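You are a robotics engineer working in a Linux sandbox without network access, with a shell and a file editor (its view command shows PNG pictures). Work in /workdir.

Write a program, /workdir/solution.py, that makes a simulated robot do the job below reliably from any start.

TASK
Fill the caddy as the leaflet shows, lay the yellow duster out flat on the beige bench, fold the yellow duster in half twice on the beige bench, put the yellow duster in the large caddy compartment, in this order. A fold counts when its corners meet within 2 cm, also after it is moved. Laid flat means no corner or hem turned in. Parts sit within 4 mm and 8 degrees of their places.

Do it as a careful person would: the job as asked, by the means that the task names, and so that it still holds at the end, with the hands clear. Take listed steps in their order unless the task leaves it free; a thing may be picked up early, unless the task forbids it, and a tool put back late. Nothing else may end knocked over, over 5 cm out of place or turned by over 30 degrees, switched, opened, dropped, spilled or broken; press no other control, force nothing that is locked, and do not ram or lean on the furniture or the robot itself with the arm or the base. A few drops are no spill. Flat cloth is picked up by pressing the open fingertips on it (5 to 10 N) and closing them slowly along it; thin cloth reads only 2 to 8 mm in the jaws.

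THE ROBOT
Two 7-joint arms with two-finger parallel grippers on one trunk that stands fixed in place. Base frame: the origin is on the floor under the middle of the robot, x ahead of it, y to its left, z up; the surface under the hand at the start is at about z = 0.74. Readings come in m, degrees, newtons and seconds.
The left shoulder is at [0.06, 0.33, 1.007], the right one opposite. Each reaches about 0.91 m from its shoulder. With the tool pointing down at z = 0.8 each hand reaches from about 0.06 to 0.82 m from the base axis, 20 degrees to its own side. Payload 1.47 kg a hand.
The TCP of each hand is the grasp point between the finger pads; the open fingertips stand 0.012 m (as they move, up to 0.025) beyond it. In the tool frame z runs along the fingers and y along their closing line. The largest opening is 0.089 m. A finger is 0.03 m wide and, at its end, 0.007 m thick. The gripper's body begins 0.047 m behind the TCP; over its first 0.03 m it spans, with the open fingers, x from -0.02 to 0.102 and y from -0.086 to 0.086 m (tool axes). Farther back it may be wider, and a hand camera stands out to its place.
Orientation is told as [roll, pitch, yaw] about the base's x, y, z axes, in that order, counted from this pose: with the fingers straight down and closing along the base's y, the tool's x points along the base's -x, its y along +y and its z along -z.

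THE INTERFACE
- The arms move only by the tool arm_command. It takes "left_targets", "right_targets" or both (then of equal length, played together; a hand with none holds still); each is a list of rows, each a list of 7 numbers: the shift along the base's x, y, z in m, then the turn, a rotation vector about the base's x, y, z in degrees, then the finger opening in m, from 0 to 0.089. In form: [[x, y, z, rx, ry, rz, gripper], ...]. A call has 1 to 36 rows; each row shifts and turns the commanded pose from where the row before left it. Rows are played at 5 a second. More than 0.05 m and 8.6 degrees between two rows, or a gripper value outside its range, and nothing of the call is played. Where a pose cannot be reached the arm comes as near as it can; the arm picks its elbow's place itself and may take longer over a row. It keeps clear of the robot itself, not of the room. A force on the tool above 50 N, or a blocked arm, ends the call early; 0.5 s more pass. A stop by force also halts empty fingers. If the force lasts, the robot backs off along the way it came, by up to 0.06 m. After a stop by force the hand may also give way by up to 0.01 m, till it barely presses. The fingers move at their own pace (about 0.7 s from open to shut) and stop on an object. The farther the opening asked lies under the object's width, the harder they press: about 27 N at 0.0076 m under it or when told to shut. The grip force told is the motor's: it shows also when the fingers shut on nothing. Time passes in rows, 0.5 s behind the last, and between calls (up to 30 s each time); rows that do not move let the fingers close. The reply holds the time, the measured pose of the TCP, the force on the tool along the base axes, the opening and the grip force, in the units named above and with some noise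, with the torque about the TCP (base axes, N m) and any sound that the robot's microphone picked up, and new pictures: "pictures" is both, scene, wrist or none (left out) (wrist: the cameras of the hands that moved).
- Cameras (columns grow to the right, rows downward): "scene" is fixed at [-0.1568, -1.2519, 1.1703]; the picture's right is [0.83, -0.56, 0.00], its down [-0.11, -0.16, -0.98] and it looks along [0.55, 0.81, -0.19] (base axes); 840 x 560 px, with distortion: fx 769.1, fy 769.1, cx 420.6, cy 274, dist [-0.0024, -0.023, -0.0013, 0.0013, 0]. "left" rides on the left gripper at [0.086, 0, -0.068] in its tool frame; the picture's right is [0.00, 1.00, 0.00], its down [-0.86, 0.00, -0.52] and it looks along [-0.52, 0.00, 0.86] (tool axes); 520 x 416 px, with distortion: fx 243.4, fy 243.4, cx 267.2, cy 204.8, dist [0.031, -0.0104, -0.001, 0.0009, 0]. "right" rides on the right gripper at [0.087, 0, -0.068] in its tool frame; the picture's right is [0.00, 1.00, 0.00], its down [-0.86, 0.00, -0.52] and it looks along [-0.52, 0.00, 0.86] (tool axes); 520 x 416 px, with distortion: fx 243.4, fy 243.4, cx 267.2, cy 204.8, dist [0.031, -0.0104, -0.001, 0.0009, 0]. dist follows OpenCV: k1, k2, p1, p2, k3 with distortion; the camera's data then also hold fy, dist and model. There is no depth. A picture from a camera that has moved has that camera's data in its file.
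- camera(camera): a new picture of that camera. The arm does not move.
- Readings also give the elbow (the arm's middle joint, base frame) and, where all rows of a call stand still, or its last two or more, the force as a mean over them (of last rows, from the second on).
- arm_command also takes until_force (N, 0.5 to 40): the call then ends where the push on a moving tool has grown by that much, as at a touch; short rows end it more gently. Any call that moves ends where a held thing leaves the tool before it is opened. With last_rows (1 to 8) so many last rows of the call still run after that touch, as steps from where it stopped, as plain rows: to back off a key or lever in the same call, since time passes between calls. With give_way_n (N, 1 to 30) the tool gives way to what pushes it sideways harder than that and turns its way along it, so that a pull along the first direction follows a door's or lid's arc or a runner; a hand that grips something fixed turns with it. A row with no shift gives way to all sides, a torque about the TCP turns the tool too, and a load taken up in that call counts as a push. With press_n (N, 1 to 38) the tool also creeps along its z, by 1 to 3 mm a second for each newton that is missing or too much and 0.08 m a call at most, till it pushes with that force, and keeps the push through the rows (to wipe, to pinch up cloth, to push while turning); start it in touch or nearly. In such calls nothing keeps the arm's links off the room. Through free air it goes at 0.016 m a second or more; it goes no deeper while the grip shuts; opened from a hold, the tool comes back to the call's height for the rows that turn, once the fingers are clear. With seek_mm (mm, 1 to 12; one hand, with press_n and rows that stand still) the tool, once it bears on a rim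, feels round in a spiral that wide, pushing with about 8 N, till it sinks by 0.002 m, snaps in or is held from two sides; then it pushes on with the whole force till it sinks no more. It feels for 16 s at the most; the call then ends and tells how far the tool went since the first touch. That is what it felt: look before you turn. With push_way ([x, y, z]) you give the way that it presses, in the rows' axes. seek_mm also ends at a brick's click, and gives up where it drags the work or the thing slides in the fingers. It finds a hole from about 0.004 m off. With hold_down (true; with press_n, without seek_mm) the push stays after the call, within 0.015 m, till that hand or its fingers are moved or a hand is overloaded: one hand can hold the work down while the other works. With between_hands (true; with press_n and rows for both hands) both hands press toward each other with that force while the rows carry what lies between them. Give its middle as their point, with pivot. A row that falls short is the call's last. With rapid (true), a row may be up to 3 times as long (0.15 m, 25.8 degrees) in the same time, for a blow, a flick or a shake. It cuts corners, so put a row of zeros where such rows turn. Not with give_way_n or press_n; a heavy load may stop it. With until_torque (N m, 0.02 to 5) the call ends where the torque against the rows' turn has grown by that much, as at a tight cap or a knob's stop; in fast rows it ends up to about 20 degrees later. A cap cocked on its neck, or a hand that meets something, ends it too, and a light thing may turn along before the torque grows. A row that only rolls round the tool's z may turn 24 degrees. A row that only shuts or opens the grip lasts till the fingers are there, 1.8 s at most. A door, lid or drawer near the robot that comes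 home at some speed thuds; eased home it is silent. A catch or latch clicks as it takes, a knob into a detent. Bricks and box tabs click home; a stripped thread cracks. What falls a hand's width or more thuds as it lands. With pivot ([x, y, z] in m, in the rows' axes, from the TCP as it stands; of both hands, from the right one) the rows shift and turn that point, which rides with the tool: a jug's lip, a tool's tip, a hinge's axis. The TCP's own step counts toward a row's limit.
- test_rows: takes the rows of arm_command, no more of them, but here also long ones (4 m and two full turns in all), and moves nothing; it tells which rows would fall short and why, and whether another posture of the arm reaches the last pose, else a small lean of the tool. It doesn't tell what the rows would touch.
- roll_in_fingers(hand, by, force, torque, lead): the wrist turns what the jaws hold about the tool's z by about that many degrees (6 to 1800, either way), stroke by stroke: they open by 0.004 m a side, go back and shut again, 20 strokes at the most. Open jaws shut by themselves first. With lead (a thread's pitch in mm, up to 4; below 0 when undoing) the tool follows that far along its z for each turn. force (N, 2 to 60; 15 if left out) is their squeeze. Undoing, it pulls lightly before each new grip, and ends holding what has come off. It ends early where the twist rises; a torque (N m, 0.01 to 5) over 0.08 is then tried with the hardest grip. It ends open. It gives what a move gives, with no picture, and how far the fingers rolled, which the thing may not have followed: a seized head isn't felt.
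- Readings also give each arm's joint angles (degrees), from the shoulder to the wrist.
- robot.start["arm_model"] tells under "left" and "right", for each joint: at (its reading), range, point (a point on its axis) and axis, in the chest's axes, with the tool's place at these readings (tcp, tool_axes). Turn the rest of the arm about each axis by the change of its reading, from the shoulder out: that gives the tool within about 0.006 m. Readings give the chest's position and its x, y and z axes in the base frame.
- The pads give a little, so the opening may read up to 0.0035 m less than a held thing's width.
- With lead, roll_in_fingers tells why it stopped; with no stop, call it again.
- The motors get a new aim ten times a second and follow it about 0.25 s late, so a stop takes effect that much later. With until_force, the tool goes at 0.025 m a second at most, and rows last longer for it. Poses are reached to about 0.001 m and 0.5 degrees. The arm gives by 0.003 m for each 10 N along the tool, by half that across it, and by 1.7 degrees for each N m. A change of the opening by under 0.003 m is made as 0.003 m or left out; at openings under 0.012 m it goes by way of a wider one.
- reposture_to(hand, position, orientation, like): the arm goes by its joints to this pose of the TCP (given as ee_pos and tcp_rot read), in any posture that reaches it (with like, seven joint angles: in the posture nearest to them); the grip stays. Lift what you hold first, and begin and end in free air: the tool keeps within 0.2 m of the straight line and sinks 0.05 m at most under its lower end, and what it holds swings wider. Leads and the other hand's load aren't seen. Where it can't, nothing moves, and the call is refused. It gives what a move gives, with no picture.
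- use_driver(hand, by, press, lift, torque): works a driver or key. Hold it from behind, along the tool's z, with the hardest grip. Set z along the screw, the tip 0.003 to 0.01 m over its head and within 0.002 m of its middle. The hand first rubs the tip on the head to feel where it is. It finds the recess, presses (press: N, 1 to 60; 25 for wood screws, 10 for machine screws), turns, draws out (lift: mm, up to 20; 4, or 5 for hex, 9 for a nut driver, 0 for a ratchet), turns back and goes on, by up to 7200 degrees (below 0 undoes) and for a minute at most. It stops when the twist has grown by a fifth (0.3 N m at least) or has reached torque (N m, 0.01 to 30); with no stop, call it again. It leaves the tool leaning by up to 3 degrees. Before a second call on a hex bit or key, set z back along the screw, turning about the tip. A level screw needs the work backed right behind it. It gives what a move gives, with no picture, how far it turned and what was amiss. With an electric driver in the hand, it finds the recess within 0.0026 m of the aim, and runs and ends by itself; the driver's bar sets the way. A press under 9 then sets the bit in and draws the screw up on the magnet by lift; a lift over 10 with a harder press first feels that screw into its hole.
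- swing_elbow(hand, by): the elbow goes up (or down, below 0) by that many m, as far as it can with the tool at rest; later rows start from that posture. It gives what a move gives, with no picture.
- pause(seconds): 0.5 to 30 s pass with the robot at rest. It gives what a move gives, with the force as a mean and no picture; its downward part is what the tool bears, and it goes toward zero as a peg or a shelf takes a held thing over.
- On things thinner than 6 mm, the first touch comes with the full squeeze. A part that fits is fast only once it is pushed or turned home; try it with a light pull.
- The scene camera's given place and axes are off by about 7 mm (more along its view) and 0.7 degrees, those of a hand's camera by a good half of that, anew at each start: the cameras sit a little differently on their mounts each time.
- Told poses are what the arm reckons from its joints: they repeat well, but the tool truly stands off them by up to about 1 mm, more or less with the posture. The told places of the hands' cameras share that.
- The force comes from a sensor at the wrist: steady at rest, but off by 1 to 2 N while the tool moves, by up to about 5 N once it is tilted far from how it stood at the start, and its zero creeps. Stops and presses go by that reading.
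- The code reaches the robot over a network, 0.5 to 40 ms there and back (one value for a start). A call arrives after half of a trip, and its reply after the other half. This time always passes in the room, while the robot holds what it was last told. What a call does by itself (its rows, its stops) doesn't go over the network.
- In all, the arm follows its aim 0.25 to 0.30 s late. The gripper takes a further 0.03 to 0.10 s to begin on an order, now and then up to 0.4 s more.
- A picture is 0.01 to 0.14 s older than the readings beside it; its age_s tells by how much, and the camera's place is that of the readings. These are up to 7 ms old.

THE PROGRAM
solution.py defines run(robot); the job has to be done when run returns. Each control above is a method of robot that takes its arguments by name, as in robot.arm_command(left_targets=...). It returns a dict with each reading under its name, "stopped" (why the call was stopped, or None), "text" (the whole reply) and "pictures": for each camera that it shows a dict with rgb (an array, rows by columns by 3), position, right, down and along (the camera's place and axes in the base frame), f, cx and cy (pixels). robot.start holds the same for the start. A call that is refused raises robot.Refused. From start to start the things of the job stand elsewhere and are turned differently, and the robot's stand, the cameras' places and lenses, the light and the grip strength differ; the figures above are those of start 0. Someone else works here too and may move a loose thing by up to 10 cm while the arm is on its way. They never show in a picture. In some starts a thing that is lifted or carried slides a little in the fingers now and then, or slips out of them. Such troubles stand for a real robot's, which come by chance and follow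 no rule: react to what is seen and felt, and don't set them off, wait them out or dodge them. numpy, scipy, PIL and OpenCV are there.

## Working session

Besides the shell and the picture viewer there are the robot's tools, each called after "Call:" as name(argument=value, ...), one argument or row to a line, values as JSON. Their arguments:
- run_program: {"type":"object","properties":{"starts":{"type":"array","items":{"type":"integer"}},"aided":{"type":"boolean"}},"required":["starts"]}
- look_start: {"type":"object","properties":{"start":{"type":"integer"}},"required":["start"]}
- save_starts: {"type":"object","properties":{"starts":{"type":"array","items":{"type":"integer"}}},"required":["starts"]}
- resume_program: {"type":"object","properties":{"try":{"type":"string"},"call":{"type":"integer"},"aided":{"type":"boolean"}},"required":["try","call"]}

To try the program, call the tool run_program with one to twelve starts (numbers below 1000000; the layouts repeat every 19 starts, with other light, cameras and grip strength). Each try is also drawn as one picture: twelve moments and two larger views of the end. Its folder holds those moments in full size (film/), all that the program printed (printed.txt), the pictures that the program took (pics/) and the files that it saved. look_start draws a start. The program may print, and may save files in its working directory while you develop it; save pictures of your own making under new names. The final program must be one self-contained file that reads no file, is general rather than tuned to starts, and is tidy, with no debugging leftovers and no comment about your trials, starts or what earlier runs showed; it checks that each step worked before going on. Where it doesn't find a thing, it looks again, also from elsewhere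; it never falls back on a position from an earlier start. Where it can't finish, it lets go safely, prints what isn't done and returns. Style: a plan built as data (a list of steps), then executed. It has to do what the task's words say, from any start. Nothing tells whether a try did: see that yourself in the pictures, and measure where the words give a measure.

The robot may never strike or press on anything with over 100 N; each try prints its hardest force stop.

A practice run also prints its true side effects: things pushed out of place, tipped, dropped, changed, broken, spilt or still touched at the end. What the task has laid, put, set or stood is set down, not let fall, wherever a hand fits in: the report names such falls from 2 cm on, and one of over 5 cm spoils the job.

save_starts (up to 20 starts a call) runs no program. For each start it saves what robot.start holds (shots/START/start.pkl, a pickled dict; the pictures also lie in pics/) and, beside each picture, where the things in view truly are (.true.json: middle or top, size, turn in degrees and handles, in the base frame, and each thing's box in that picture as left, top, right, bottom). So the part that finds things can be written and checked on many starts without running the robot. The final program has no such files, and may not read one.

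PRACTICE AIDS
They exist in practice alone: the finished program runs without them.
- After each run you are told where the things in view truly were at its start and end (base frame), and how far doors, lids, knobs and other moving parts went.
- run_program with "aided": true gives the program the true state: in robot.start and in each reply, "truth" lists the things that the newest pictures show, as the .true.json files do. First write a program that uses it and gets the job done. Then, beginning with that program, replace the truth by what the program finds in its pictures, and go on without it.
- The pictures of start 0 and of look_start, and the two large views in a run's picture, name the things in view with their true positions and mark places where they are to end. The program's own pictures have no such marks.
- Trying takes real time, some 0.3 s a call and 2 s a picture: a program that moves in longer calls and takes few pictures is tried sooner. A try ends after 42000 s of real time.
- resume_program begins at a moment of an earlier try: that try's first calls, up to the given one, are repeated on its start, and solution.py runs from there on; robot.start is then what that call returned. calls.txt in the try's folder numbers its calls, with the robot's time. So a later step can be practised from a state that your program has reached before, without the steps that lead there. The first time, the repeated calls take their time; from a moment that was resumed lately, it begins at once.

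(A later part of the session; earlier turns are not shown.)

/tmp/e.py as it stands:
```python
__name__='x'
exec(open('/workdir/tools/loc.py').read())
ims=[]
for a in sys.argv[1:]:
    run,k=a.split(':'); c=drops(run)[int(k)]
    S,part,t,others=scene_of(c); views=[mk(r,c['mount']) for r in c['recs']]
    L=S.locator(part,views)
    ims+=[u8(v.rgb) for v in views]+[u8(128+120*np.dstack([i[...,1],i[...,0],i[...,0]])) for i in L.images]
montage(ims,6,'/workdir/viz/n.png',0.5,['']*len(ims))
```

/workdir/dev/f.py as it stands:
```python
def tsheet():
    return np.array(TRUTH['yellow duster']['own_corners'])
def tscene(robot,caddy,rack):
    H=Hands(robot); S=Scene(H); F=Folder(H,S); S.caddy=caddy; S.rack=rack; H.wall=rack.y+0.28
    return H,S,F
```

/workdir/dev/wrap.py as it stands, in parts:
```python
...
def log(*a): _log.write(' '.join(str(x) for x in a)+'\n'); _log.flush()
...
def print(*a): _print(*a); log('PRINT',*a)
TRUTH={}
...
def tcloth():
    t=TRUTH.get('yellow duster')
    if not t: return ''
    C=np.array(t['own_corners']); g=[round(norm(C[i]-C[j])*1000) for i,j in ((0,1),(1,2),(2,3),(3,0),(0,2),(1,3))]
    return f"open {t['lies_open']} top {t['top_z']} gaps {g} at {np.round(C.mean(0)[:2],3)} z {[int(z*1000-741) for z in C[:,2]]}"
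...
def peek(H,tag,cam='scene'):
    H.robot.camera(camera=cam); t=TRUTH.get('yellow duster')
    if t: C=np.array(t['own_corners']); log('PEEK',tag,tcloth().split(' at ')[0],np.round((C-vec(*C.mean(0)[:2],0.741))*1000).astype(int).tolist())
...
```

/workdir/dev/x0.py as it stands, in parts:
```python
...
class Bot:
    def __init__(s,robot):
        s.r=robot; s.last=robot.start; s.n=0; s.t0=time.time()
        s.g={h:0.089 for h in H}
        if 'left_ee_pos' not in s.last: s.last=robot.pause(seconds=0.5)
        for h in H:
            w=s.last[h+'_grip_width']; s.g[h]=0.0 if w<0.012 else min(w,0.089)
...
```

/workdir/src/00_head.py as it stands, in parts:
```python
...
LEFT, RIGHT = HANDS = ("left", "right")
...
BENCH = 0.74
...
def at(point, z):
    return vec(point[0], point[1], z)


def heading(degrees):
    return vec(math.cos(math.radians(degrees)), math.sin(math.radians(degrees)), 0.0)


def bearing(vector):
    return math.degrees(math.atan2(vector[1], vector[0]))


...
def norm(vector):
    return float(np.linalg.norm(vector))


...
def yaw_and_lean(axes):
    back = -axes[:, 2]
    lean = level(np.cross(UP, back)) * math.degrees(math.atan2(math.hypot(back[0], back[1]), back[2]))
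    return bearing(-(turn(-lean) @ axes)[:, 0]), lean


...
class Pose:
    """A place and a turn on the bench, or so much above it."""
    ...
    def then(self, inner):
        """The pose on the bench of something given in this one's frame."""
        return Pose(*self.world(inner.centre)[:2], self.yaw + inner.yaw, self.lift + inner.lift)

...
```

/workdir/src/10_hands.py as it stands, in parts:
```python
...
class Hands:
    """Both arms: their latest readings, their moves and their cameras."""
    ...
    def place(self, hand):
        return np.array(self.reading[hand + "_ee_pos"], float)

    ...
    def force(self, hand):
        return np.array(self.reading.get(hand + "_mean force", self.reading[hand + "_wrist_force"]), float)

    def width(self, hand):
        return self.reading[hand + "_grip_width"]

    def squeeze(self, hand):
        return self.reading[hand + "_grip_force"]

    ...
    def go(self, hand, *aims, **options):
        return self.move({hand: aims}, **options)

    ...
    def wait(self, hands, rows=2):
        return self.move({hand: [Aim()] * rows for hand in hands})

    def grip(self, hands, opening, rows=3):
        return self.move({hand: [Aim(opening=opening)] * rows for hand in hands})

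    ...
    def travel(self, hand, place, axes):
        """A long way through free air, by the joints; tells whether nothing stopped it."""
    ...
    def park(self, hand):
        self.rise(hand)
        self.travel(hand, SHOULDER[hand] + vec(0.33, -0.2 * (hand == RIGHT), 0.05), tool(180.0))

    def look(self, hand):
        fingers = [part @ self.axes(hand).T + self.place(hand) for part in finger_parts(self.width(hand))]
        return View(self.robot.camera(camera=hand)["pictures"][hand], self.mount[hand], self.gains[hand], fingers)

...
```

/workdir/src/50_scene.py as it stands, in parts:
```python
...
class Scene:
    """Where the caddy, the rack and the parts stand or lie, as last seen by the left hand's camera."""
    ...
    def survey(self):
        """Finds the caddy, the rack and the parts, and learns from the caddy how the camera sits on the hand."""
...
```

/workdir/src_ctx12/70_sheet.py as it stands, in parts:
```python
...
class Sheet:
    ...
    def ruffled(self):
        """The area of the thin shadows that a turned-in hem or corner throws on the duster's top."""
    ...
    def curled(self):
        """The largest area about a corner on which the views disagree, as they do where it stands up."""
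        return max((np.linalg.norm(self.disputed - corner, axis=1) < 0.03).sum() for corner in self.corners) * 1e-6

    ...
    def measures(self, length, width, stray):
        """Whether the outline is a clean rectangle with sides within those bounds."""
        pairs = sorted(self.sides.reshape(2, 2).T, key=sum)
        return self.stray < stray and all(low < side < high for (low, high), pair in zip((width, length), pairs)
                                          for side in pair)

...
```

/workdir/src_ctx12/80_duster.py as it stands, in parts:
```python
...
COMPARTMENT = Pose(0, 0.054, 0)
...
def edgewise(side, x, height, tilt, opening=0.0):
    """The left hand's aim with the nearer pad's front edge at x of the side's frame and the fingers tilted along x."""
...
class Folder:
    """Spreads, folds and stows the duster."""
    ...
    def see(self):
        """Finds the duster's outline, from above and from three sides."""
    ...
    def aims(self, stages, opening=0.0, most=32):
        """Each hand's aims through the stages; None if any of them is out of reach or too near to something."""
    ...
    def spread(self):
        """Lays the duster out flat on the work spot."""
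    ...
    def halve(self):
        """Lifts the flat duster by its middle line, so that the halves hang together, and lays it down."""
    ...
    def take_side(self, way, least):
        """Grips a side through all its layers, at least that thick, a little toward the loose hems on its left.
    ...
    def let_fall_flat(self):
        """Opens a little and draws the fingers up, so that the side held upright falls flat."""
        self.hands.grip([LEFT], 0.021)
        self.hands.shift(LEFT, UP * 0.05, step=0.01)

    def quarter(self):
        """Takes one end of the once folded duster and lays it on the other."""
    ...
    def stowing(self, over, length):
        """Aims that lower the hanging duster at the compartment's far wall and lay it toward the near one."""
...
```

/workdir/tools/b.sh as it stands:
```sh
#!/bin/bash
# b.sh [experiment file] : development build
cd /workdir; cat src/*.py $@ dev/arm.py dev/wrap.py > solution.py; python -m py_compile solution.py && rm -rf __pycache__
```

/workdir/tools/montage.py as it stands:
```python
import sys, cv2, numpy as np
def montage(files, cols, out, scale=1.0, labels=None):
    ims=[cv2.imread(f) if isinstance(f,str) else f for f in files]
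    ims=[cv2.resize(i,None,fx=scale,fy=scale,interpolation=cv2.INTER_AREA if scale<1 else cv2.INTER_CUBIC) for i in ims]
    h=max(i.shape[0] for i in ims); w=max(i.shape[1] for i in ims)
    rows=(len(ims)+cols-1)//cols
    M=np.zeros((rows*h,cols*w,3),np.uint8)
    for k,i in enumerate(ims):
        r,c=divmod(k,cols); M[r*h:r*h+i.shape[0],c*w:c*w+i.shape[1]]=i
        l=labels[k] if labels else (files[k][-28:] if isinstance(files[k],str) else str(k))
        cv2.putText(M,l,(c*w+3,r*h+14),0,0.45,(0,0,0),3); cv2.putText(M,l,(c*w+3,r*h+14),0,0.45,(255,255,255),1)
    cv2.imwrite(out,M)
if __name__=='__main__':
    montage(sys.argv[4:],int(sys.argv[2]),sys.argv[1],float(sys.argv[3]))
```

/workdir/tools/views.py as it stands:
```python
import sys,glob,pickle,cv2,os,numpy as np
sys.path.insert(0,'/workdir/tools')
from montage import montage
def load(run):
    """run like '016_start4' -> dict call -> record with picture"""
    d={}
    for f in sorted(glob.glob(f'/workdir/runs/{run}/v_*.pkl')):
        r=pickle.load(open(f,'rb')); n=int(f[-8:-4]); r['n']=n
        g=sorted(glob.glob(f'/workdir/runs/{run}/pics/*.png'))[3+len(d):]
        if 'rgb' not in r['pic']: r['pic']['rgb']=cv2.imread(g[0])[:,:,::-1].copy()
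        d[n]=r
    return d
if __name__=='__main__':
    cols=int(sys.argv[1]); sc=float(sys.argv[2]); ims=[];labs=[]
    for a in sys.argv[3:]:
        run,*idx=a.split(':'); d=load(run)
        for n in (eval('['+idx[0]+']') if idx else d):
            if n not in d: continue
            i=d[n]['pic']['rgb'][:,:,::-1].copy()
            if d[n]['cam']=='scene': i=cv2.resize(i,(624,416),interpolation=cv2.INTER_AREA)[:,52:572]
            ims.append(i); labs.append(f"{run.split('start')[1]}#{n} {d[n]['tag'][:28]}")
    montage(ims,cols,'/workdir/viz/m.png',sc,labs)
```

View /workdir/viz/m.png

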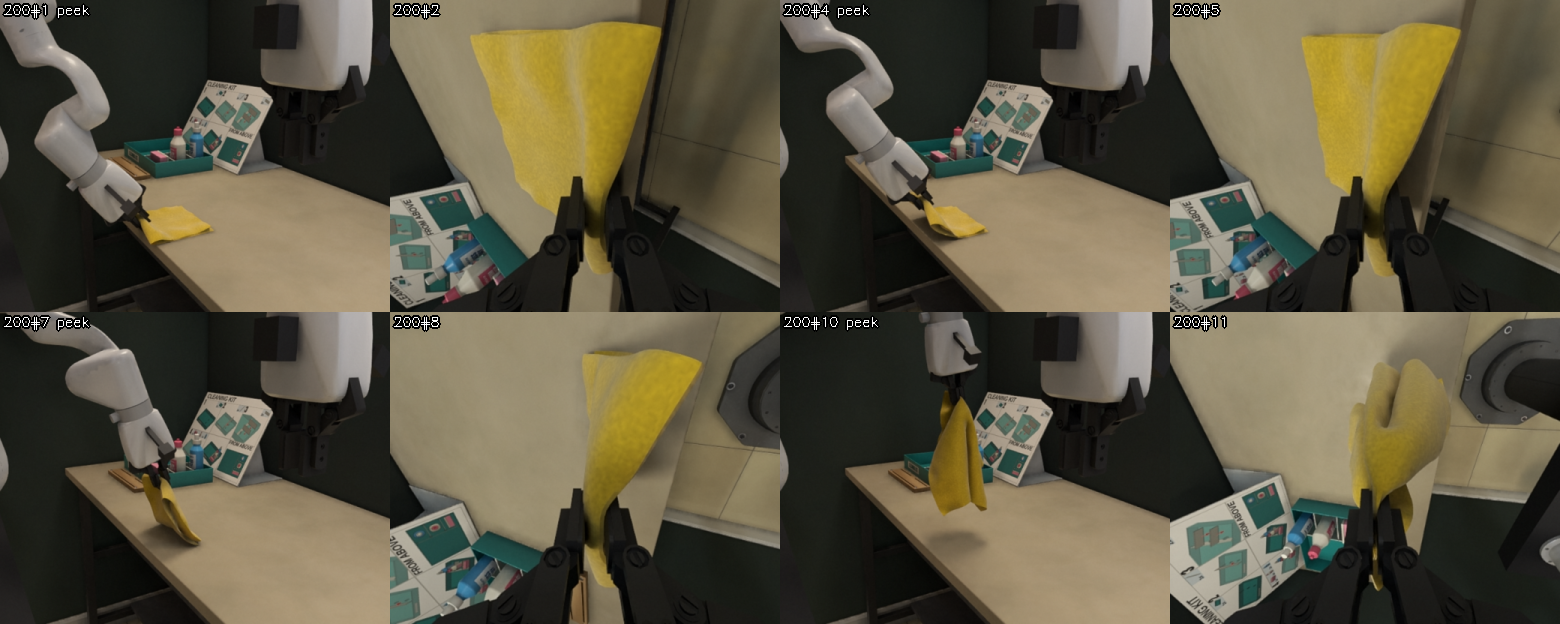

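```bash
cd /workdir && grep -E "^(W|PEEK)" runs/080_start200/log.txt | cut -c1-220; python tools/views.py 4 0.75 080_start200
```

```text
W 0.0125 [ 0.4182 -0.0245  0.7698] [-39.9, -0.1, 89.6]
PEEK gripped open 0.27 top 0.769 gaps [7, 3, 13, 16, 6, 13] [[3, -3, 0], [3, 2, 6], [2, -2, 6], [-10, 2, 7]]
PEEK lift open 0.23 top 0.81 gaps [7, 4, 12, 16, 7, 13] [[3, -3, 0], [4, 1, 6], [2, -2, 7], [-9, 2, 9]]
W 0.0125
PEEK lift open 0.13 top 0.88 gaps [7, 4, 18, 15, 9, 15] [[-3, -2, 0], [3, 1, 1], [6, -2, 0], [-4, 2, 14]]
W 0.0125
PEEK lift open 0.15 top 1.068 gaps [143, 99, 188, 51, 138, 184] [[8, 32, 167], [-50, -54, 70], [48, -46, 61], [-6, 68, 200]]
W 0.0023
```

View /workdir/viz/m.png

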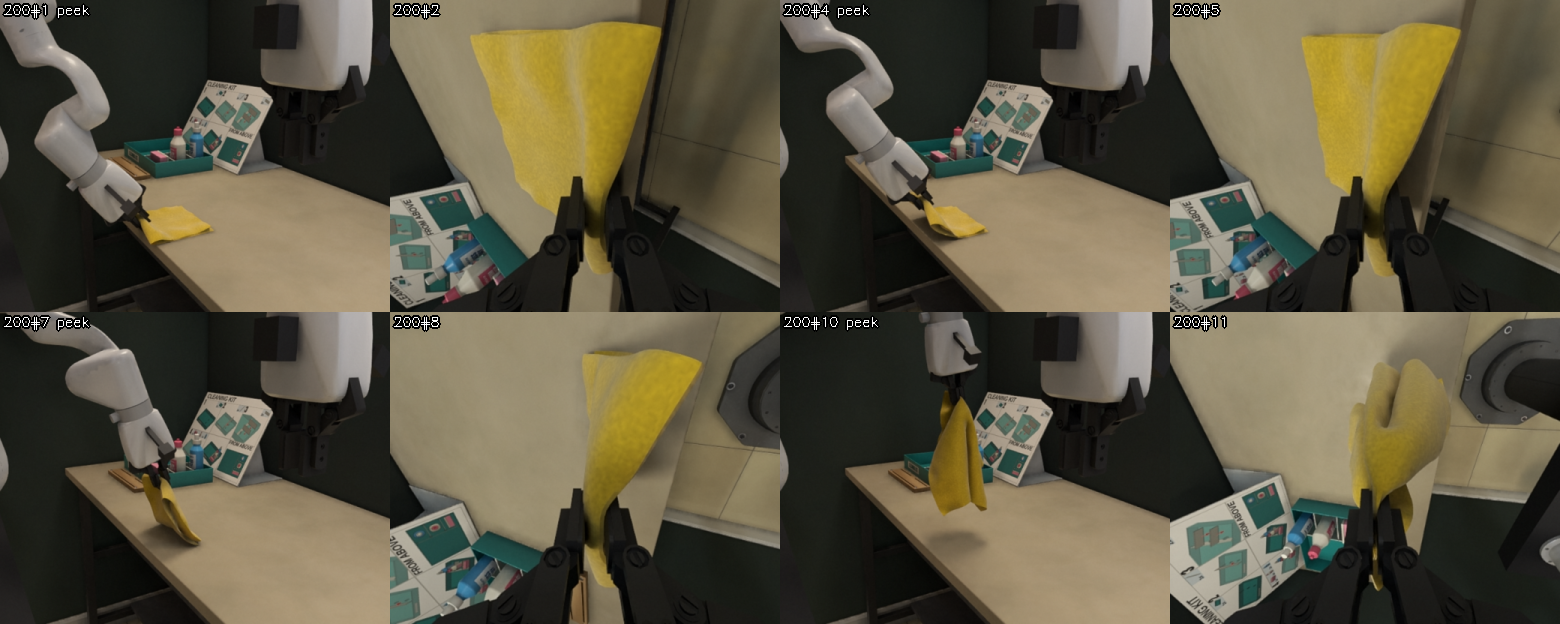

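```bash
cd /workdir && grep -hE "^(TAKE|CADDY)" runs/0[345]*/log.txt | sed -E 's/^CADDY.* ([0-9.]+)$/C\1/; s/^TAKE /T/; s/ /\//' | tr '\n' ' ' | cut -c1-3000; echo; head -3 runs/080_start200/log.txt | cut -c1-300; ls dev
```

```text
Tleft/0.0027 23.9 Tleft/0.0044 23.7 C0.0044 Tleft/0.0028 27.6 Tleft/0.0053 27.8 C0.0045 Tleft/0.0027 28.4 Tleft/0.0045 27.6 Tleft/0.0027 26.8 Tleft/0.0028 20.5 Tleft/0.003 28.0 Tleft/0.0028 28.0 Tleft/0.0028 27.2 Tleft/0.0029 27.4 T0.0028 T0.0028 T0.0028 T0.0028 Tleft/0.006 22.6 Tleft/0.0064 18.6 C0.006 T0.0028/27.7 T0.0069/16.5 C0.0064 T0.0028/28.0 T0.0064/22.3 C0.006 T0.0028/28.0 T0.0064/18.8 C0.0064 T0.0027/22.6 T0.0082/5.0 C0.0075 T0.0028/27.5 T0.0076/4.4 C0.0071 T0.0029/27.7 T0.0068/23.6 C0.0064 T0.0076/5.2 C0.0071 

W 0.0125 [ 0.4182 -0.0245  0.7698] [-39.9, -0.1, 89.6]
  #1 camera scene peek
PEEK gripped open 0.27 top 0.769 gaps [7, 3, 13, 16, 6, 13] [[3, -3, 0], [3, 2, 6], [2, -2, 6], [-10, 2, 7]]
arm.py
c.py
d.py
e.py
explore_base.py
f.py
k.py
r.py
s.py
wrap.py
x0.py
```

```bash
cd /workdir && cat > dev/r.py <<'E'
def run(robot):
    H,S,F=tscene(robot,Pose(0.711,0.426,-3),Pose(0.5615,0.41,0)); H.aim[LEFT].opening=0.0
    def w(t): log('W',t,H.width(LEFT),H.squeeze(LEFT),H.force(LEFT))
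    w('start')
    for o in (0,0,0.004,0,0.008,0,0.014,0,0.02,0,0.03,0):
        H.grip([LEFT],o,3); w(o)
    peek(H,'gripped'); H.look(LEFT)
    over=0.025; held=Pose(S.edge-over,H.place(LEFT)[1],0)
    for x, height, tilt in ((0.01, 0.05, 35), (0.05, 0.12, 20), (0.09, 0.3, 10)):
        H.go(LEFT,edgewise(held, over + x, height, tilt),step=0.025); peek(H,'lift'); H.look(LEFT); w('lift')
E
tools/b.sh dev/f.py dev/r.py
```

```text
(no output)
```

Call:
resume_program(
  try="075_start200",
  call=774,
  aided=true,
)

```text
start 200: the program ran to its end; ended at 1461 s after 23 calls; force stops 0; side effects: duster is still touched; picture: runs/081_start200/film.png
truly, at the start (base frame, m): caddy middle [0.712, 0.426, 0.765], turned -92.0 degrees; long divider middle [0.544, 0.41, 0.765], turned -90.0 degrees; short divider middle [0.579, 0.476, 0.765], turned -90.0 degrees; short divider middle [0.579, 0.344, 0.765], turned -90.0 degrees; glass spray bottle middle [0.473, 0.32, 0.816], turned 35.0 degrees; cream cleaner bottle middle [0.522, 0.608, 0.811], turned 111.0 degrees; pink sponge middle [0.476, 0.415, 0.77], turned -88.0 degrees; yellow duster middle [0.682, -0.03, 0.755], its own corners [[0.761, 0.038, 0.741], [0.803, -0.065, 0.741], [0.58, -0.041, 0.741], [0.642, 0.094, 0.741]], 40% lying open; beige bench top [0.73, -0.28, 0.74], turned -90.0 degrees; large caddy compartment top [0.714, 0.48, 0.743], turned -92.0 degrees
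truly, at the end (base frame, m): caddy middle [0.711, 0.426, 0.765], turned -93.0 degrees; long divider middle [0.709, 0.38, 0.766], turned 177.0 degrees; short divider middle [0.672, 0.326, 0.766], turned -93.0 degrees; short divider middle [0.74, 0.324, 0.766], turned -92.0 degrees; glass spray bottle middle [0.775, 0.324, 0.82], turned -98.0 degrees; cream cleaner bottle middle [0.706, 0.327, 0.815], turned -93.0 degrees; pink sponge middle [0.639, 0.329, 0.774], turned -93.0 degrees; yellow duster middle [0.521, -0.035, 0.932], its own corners [[0.536, 0.02, 0.902], [0.48, -0.027, 0.786], [0.578, -0.043, 0.8], [0.526, 0.039, 0.928]], 15% lying open; beige bench top [0.73, -0.28, 0.74], turned -90.0 degrees
```

```bash
cd /workdir && grep -E "^(W|PEEK)" runs/081_start200/log.txt | cut -c1-120
```

```text
W start 0.0125 25.7 [1.43 0.6  0.83]
W 0 0.0125 25.7 [1.4  0.66 0.81]
W 0 0.0125 25.4 [1.42 0.63 0.82]
W 0.004 0.0125 25.6 [1.41 0.62 0.76]
W 0 0.0125 25.6 [1.39 0.61 0.82]
W 0.008 0.0133 19.0 [1.39 0.54 0.85]
W 0 0.0125 27.8 [1.31 0.45 0.84]
W 0.014 0.0156 5.9 [0.59 0.5  0.92]
W 0 0.0133 27.4 [1.1  0.35 0.71]
W 0.02 0.0201 0.1 [1.28 0.46 0.77]
W 0 0.0133 27.9 [1.09 0.41 0.81]
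W 0.03 0.0304 0.2 [0.59 0.88 1.54]
W 0 0.0137 28.4 [0.73 0.63 0.82]
PEEK gripped open 0.26 top 0.768 gaps [7, 4, 12, 15, 7, 13] [[3, -3, 0], [4, 2, 6], [2, -2, 7], [-9, 2, 7]]
PEEK lift open 0.23 top 0.808 gaps [7, 4, 12, 16, 6, 13] [[3, -3, 0], [4, 1, 6], [2, -2, 6], [-9, 2, 9]]
W lift 0.0137 27.4 [0.9 0.4 0.9]
PEEK lift open 0.13 top 0.879 gaps [6, 4, 19, 18, 6, 17] [[0, -3, 0], [3, 1, 3], [5, -2, 3], [-9, 3, 15]]
W lift 0.0137 28.1 [1.  0.7 0.8]
PEEK lift open 0.15 top 1.058 gaps [135, 100, 160, 34, 126, 163] [[4, 22, 161], [-49, -23, 45], [48, -40, 60], [-3, 42, 
W lift 0.0137 27.9 [0.7 0.3 0.5]
```

```bash
cd /workdir && for f in $(grep -lE "^TAKE.* 0.00(4|5|6|7|8)" runs/0[345]*/log.txt); do echo "== $f"; grep -E "^(TAKE|PEEK (quartered|stowed|edge|halved)|STOWED|PRINT|SLIDE)" $f | tail -9 | cut -c1-135; done 2>/dev/null | head -120; grep -n -A22 "def stow(self" src_ctx6/80_duster.py src_ctx7/80_duster.py | grep -E "take_side|\"\"\"" | head
```

```text
== runs/046_start3/log.txt
PEEK halved open 0.5 top 0.756 gaps [5, 300, 5, 302, 305, 297] [[-1, -153, 0], [-2, -148, 2], [0, 152, 2], [4, 149, 0]]
SLIDE left (458.1,0.7,90.13) (408.2,20.0,0.00) -179.87399008347845
PEEK edge open 0.52 top 0.756 gaps [5, 301, 4, 303, 305, 299] [[-153, -3, -3], [-149, -1, 0], [152, 3, 2], [150, 0, 0]]
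TAKE left 0.0027 23.9
PEEK quartered open 0.27 top 0.757 gaps [5, 4, 5, 9, 9, 4] [[-4, 2, 6], [0, 0, 3], [4, 1, 2], [1, -3, 0]]
SLIDE left (482.7,19.2,-178.62) (331.2,20.0,0.00) -88.62427109642944
PEEK edge open 0.27 top 0.755 gaps [6, 4, 4, 10, 10, 4] [[5, -2, 6], [0, 0, 3], [-4, 0, 1], [-1, 3, 0]]
TAKE left 0.0044 23.7
PEEK stowed open 0.27 top 0.762 gaps [8, 5, 5, 14, 13, 7] [[7, -3, 10], [0, -1, 7], [-5, 0, 6], [-4, 4, 4]]
== runs/046_start5/log.txt
PEEK halved open 0.5 top 0.755 gaps [296, 2, 295, 2, 296, 295] [[1, 148, 0], [1, -148, 2], [-1, -148, 3], [0, 147, 2]]
SLIDE left (610.5,-19.4,89.49) (557.6,-20.0,0.00) 179.49027568963612
PEEK edge open 0.51 top 0.755 gaps [298, 2, 297, 2, 298, 297] [[149, 3, 0], [-149, -5, 1], [-149, -4, 3], [148, 4, 2]]
TAKE left 0.0028 27.6
PEEK quartered open 0.26 top 0.761 gaps [21, 15, 10, 3, 12, 19] [[0, 2, 0], [-6, -3, 20], [5, -1, 11], [0, 3, 3]]
SLIDE left (634.4,-20.7,-179.62) (481.6,-20.0,0.00) -89.61849650517502
PEEK edge open 0.27 top 0.762 gaps [23, 15, 10, 3, 12, 20] [[-1, -1, 0], [6, 4, 21], [-5, 0, 11], [0, -2, 3]]
TAKE left 0.0053 27.8
PEEK stowed open 0.27 top 0.767 gaps [24, 17, 8, 4, 10, 23] [[-2, -1, 4], [8, 3, 26], [-4, 0, 14], [-3, -3, 7]]
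== runs/046_start6/log.txt
PEEK halved open 0.52 top 0.751 gaps [4, 305, 10, 298, 306, 297] [[3, -151, 0], [0, -150, 3], [-4, 155, 5], [1, 147, 2]]
SLIDE left (449.8,-220.3,90.40) (359.1,-80.0,0.00) -179.5992825375358
PEEK edge open 0.52 top 0.752 gaps [3, 305, 9, 298, 306, 297] [[-151, -2, -1], [-150, -1, 1], [155, 3, 4], [147, -1, 2]]
TAKE left 0.0027 28.4
PEEK quartered open 0.27 top 0.758 gaps [6, 5, 9, 9, 7, 10] [[0, -2, 7], [4, -2, 3], [2, 3, 2], [-6, -1, 0]]
SLIDE left (434.6,-81.0,-179.33) (281.5,20.0,0.00) -89.32836426322984
PEEK edge open 0.25 top 0.773 gaps [7, 6, 9, 8, 7, 11] [[1, 1, 6], [-5, 1, 3], [-2, -4, 2], [6, 0, 0]]
TAKE left 0.0045 27.6
PEEK stowed open 0.22 top 0.824 gaps [14, 18, 16, 34, 32, 21] [[19, 2, 39], [6, 0, 45], [-10, -8, 49], [-14, 7, 46]]
== runs/056_start17/log.txt
TAKE 0.0028
PEEK quartered open 0.27 top 0.76 gaps [11, 9, 6, 5, 3, 9] [[2, -1, 0], [-2, 0, 10], [3, 0, 3], [-3, 0, 1]]
SLIDE left (439.5,-22.3,0.62) (280.3,20.0,0.00) 90.6192566965239
PEEK edge open 0.26 top 0.76 gaps [9, 7, 6, 5, 3, 7] [[2, -1, 0], [-2, 0, 8], [3, 0, 3], [-3, 1, 1]]
TAKE left 0.006 22.6
PEEK stowed open 0.14 top 0.877 gaps [89, 55, 34, 30, 54, 74] [[-37, -9, 0], [31, 18, 51], [14, 8, 0], [-8, -18, 0]]
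== runs/057_start17/log.txt
PEEK edge open 0.26 top 0.76 gaps [9, 7, 6, 5, 3, 7] [[2, -1, 0], [-2, 0, 8], [3, 0, 3], [-3, 1, 1]]
TAKE left 0.0064 18.6
PEEK stowed open 0.27 top 0.763 gaps [11, 7, 7, 9, 13, 8] [[-7, 3, 4], [1, 1, 11], [6, 0, 6], [0, -2, 4]]
== runs/058_start17/log.txt
PEEK edge open 0.53 top 0.747 gaps [303, 6, 305, 4, 308, 300] [[-154, -2, 1], [149, 3, 3], [154, 1, 0], [-151, -2, -1]]
TAKE 0.0028 27.7
PEEK quartered open 0.27 top 0.76 gaps [6, 5, 8, 9, 3, 4] [[4, -1, 2], [-2, 1, 1], [2, -2, 0], [-5, 2, 3]]
SLIDE (439.2,20.4,-0.25) (280.4,20.0,0.00) 89.75304055550336
PEEK edge open 0.27 top 0.759 gaps [5, 5, 9, 9, 2, 5] [[4, -1, 2], [-1, 1, 1], [3, -2, 0], [-5, 2, 3]]
TAKE 0.0069 16.5
PEEK stowed open 0.27 top 0.762 gaps [5, 11, 7, 8, 14, 6] [[6, -1, 5], [2, -3, 4], [-7, 3, 4], [-1, 1, 7]]
STOWED 0.262 0.0033 [150. 149. 158. 153.] ruf 50 [[-78.0, -79.0], [72.0, -74.0], [70.0, 76.0], [-88.0, 74.0]] open 0.27 top 0.762 gaps 
PRINT The job is done.
== runs/058_start21/log.txt
PEEK edge open 0.52 top 0.748 gaps [304, 5, 305, 4, 308, 301] [[154, 3, 0], [-150, -3, -1], [-154, -2, 1], [151, 3, 2]]
TAKE 0.0028 28.0
PEEK quartered open 0.27 top 0.759 gaps [13, 10, 7, 5, 7, 9] [[3, -1, 0], [-6, 1, 9], [4, -1, 7], [-1, 0, 2]]
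SLIDE (589.8,-19.5,0.03) (430.5,-20.0,0.00) 90.02672614504296
PEEK edge open 0.26 top 0.76 gaps [13, 12, 6, 4, 6, 9] [[2, -1, 0], [-7, 1, 9], [4, -1, 6], [-1, 0, 2]]
TAKE 0.0064 18.8
PEEK stowed open 0.27 top 0.763 gaps [11, 7, 7, 10, 15, 6] [[-8, 3, 4], [0, -1, 10], [6, 0, 7], [0, -3, 4]]
STOWED 0.262 0.0023 [152. 150. 156. 154.] ruf 175 [[-80.0, -78.0], [72.0, -74.0], [70.0, 76.0], [-85.0, 75.0]] open 0.27 top 0.763 gaps
PRINT The job is done.
== runs/058_start23/log.txt
PEEK edge open 0.52 top 0.751 gaps [10, 298, 5, 301, 299, 300] [[150, 3, 0], [149, 5, 10], [-149, -5, 1], [-151, -3, -3]]
TAKE 0.0027 22.6
PEEK quartered open 0.26 top 0.758 gaps [5, 3, 7, 10, 5, 6] [[-1, -2, 0], [1, 2, 3], [2, -1, 4], [-1, 2, 9]]
SLIDE (542.8,4.2,-0.11) (381.0,0.0,0.00) 89.89078411259722
PEEK edge open 0.25 top 0.758 gaps [5, 3, 8, 10, 6, 7] [[-1, -3, 0], [1, 1, 3], [3, -1, 4], [-2, 2, 9]]
TAKE 0.0082 5.0
PEEK stowed open 0.27 top 0.762 gaps [14, 1, 4, 15, 14, 5] [[-10, 2, 4], [4, -1, 6], [3, -1, 7], [3, -1, 11]]
STOWED 0.262 0.003 [154. 148. 154. 155.] ruf 5 [[-80.0, -80.0], [74.0, -77.0], [73.0, 72.0], [-81.0, 75.0]] open 0.27 top 0.762 gaps [1
PRINT The job is done.
== runs/058_start25/log.txt
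PEEK edge open 0.53 top 0.746 gaps [9, 301, 6, 303, 308, 296] [[-155, -2, -3], [-148, -4, 3], [153, 4, 2], [148, 2, 0]]
TAKE 0.0028 27.5
PEEK quartered open 0.27 top 0.756 gaps [3, 5, 6, 6, 4, 5] [[1, 0, 5], [0, -2, 3], [2, 2, 2], [-3, 0, 0]]
SLIDE (437.6,-79.4,0.91) (280.4,20.0,0.00) 90.90645316255713
PEEK edge open 0.26 top 0.756 gaps [4, 4, 5, 6, 4, 5] [[0, 1, 5], [0, -2, 3], [2, 1, 2], [-3, 0, 0]]
TAKE 0.0076 4.4
PEEK stowed open 0.27 top 0.761 gaps [9, 5, 17, 15, 5, 19] [[1, 4, 7], [6, -4, 5], [4, 2, 4], [-13, -2, 4]]
STOWED 0.266 0.0053 [151. 153. 160. 151.] ruf 0 [[-80.0, -80.0], [71.0, -78.0], [70.0, 75.0], [-90.0, 71.0]] open 0.27 top 0.761 gaps [
PRINT The job is done.
== runs/058_start9/log.txt
PEEK edge open 0.52 top 0.746 gaps [298, 13, 304, 6, 300, 302] [[149, 3, 5], [-150, -2, 4], [-152, -5, -8], [153, 3, 0]]
TAKE 0.0029 27.7
PEEK quartered open 0.27 top 0.757 gaps [2, 3, 6, 3, 4, 3] [[-1, -1, 2], [0, 1, 3], [-1, 0, 6], [1, 0, 0]]
SLIDE (488.3,0.6,1.82) (330.7,20.0,0.00) 91.81667352604805
PEEK edge open 0.26 top 0.756 gaps [2, 4, 7, 4, 5, 4] [[-1, -1, 2], [0, 1, 3], [-2, 1, 6], [2, 0, 0]]
TAKE 0.0068 23.6
PEEK stowed open 0.27 top 0.762 gaps [6, 12, 10, 7, 10, 13] [[1, -2, 5], [7, -1, 6], [-2, 5, 11], [-6, -1, 4]]
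STOWED 0.266 0.0053 [150. 155. 160. 152.] ruf 82 [[-78.0, -78.0], [71.0, -77.0], [73.0, 78.0], [-87.0, 73.0]] open 0.27 top 0.762 gaps 
PRINT The job is done.
== runs/059_start25/log.txt
PEEK edge open 0.26 top 0.756 gaps [4, 4, 5, 6, 4, 5] [[0, 1, 5], [0, -2, 3], [2, 1, 2], [-3, 0, 0]]
TAKE 0.0076 5.2
PEEK stowed open 0.26 top 0.765 gaps [7, 4, 13, 13, 5, 12] [[0, 5, 8], [3, -2, 7], [3, 2, 5], [-8, -4, 4]]
STOWED 0.266 0.0031 [154. 153. 157. 151.] ruf 0 [[-76.0, -77.0], [78.0, -70.0], [71.0, 82.0], [-86.0, 74.0]] open 0.26 top 0.765 gaps [
src_ctx6/80_duster.py-387-        """Takes the folded duster by its open side and lays it in the large compartment."""
src_ctx6/80_duster.py-389-        _, side, over, length = self.take_side(heading(0), 0.0036, [LEFT])
src_ctx7/80_duster.py-402-        """Takes the folded duster by its open side and lays it in the large compartment."""
src_ctx7/80_duster.py-404-        _, side, over, length = self.take_side(heading(180), 0.0036, [LEFT])
```

```bash
cd /workdir && cat dev/e.py && cat > dev/g.py <<'E'

VARIANTS=[('crease',135,0.016),('left',45,0.016),('left',45,0.03),('far',-45,-0.016),('far',-45,-0.03)]
def tgaps():
    C=np.array(TRUTH['yellow duster']['own_corners']); return round(max(norm(a-b) for a in C for b in C)*1000)
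def trial(H,S,F,v):
    global OFF_MIDDLE
    name,ang,off=v
    C=np.array(TRUTH['yellow duster']['own_corners']); d=bearing(C.mean(0)-F.sheet.centre); g0=tgaps()
    OFF_MIDDLE=Pose(0,off,0)
    try:
        held, over, length = F.take_side(heading(d+ang), 0.0036)
        g1=tgaps(); w=H.width(LEFT)
        lift = [edgewise(held, over + x, height, tilt) for x, height, tilt in ((0.01, 0.05, 35), (0.05, 0.12, 20), (0.09, 0.3, 10))]
        real=S.caddy; spot=Pose(S.edge+0.27,held.y-off,0,-0.003)
        S.caddy=spot.then(Pose(0,-COMPARTMENT.y,0))
        try: aims=F.stowing(over,length)
        finally: S.caddy=real
        H.go(LEFT,*lift,step=0.025); H.travel(LEFT,aims[0].place,aims[0].axes); H.wait([LEFT],1); peek(H,'hang'); g2=tgaps(); w2=H.width(LEFT)
        H.go(LEFT, *aims[1:3], step=0.02); H.go(LEFT, *aims[3:], step=0.012); peek(H,'low'); g3=tgaps()
        F.let_fall_flat(); F.centre=at(spot.centre,BENCH); F.see(); peek(H,'laid')
        log('TRIAL',name,off,'gaps',g0,g1,g2,g3,tgaps(),'w',w,w2,'tilt',round(norm(yaw_and_lean(aims[-1].axes)[1])),'stray',round(F.sheet.stray*1000,1),np.round(F.sheet.sides*1000),'ruf',round(F.sheet.ruffled()*1e6),'curl',round(F.sheet.curled()*1e6),'top',TRUTH['yellow duster']['top_z'])
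    finally: OFF_MIDDLE=Pose(0,0.016,0)
def run(robot):
    H=Hands(robot); S=Scene(H); F=Folder(H,S); H.park(RIGHT); S.survey()
    rng=np.random.default_rng(int(abs(robot.start['left_ee_pos'][0])*1e5)); k=int(rng.integers(5))
    while robot.clock<1300:
        try:
            F.rounds=min(F.rounds,1); F.spread(); F.halve(); F.quarter(); log('FOLDED',tgaps())
            while tgaps()<17 and F.sheet.measures((0.135,0.165),(0.135,0.165),0.01) and robot.clock<1500:
                k+=1; trial(H,S,F,VARIANTS[[0,1,3,0,2,4][k%6]])
        except Trouble as t: print('trouble',t)
E
tools/b.sh dev/g.py
```

```text
def run(robot):
    H=Hands(robot); S=Scene(H); F=Folder(H,S)
    H.park(RIGHT)
    S.survey(); log('MOUNT',H.mount[LEFT].tolist())
    S.where={p:q for p,q in S.where.items() if q.y>S.caddy.y-0.2}
    log('SPOT',F.work_spot())
    print(execute(make_plan(S,Packer(H,S),F)[7:],1))
```

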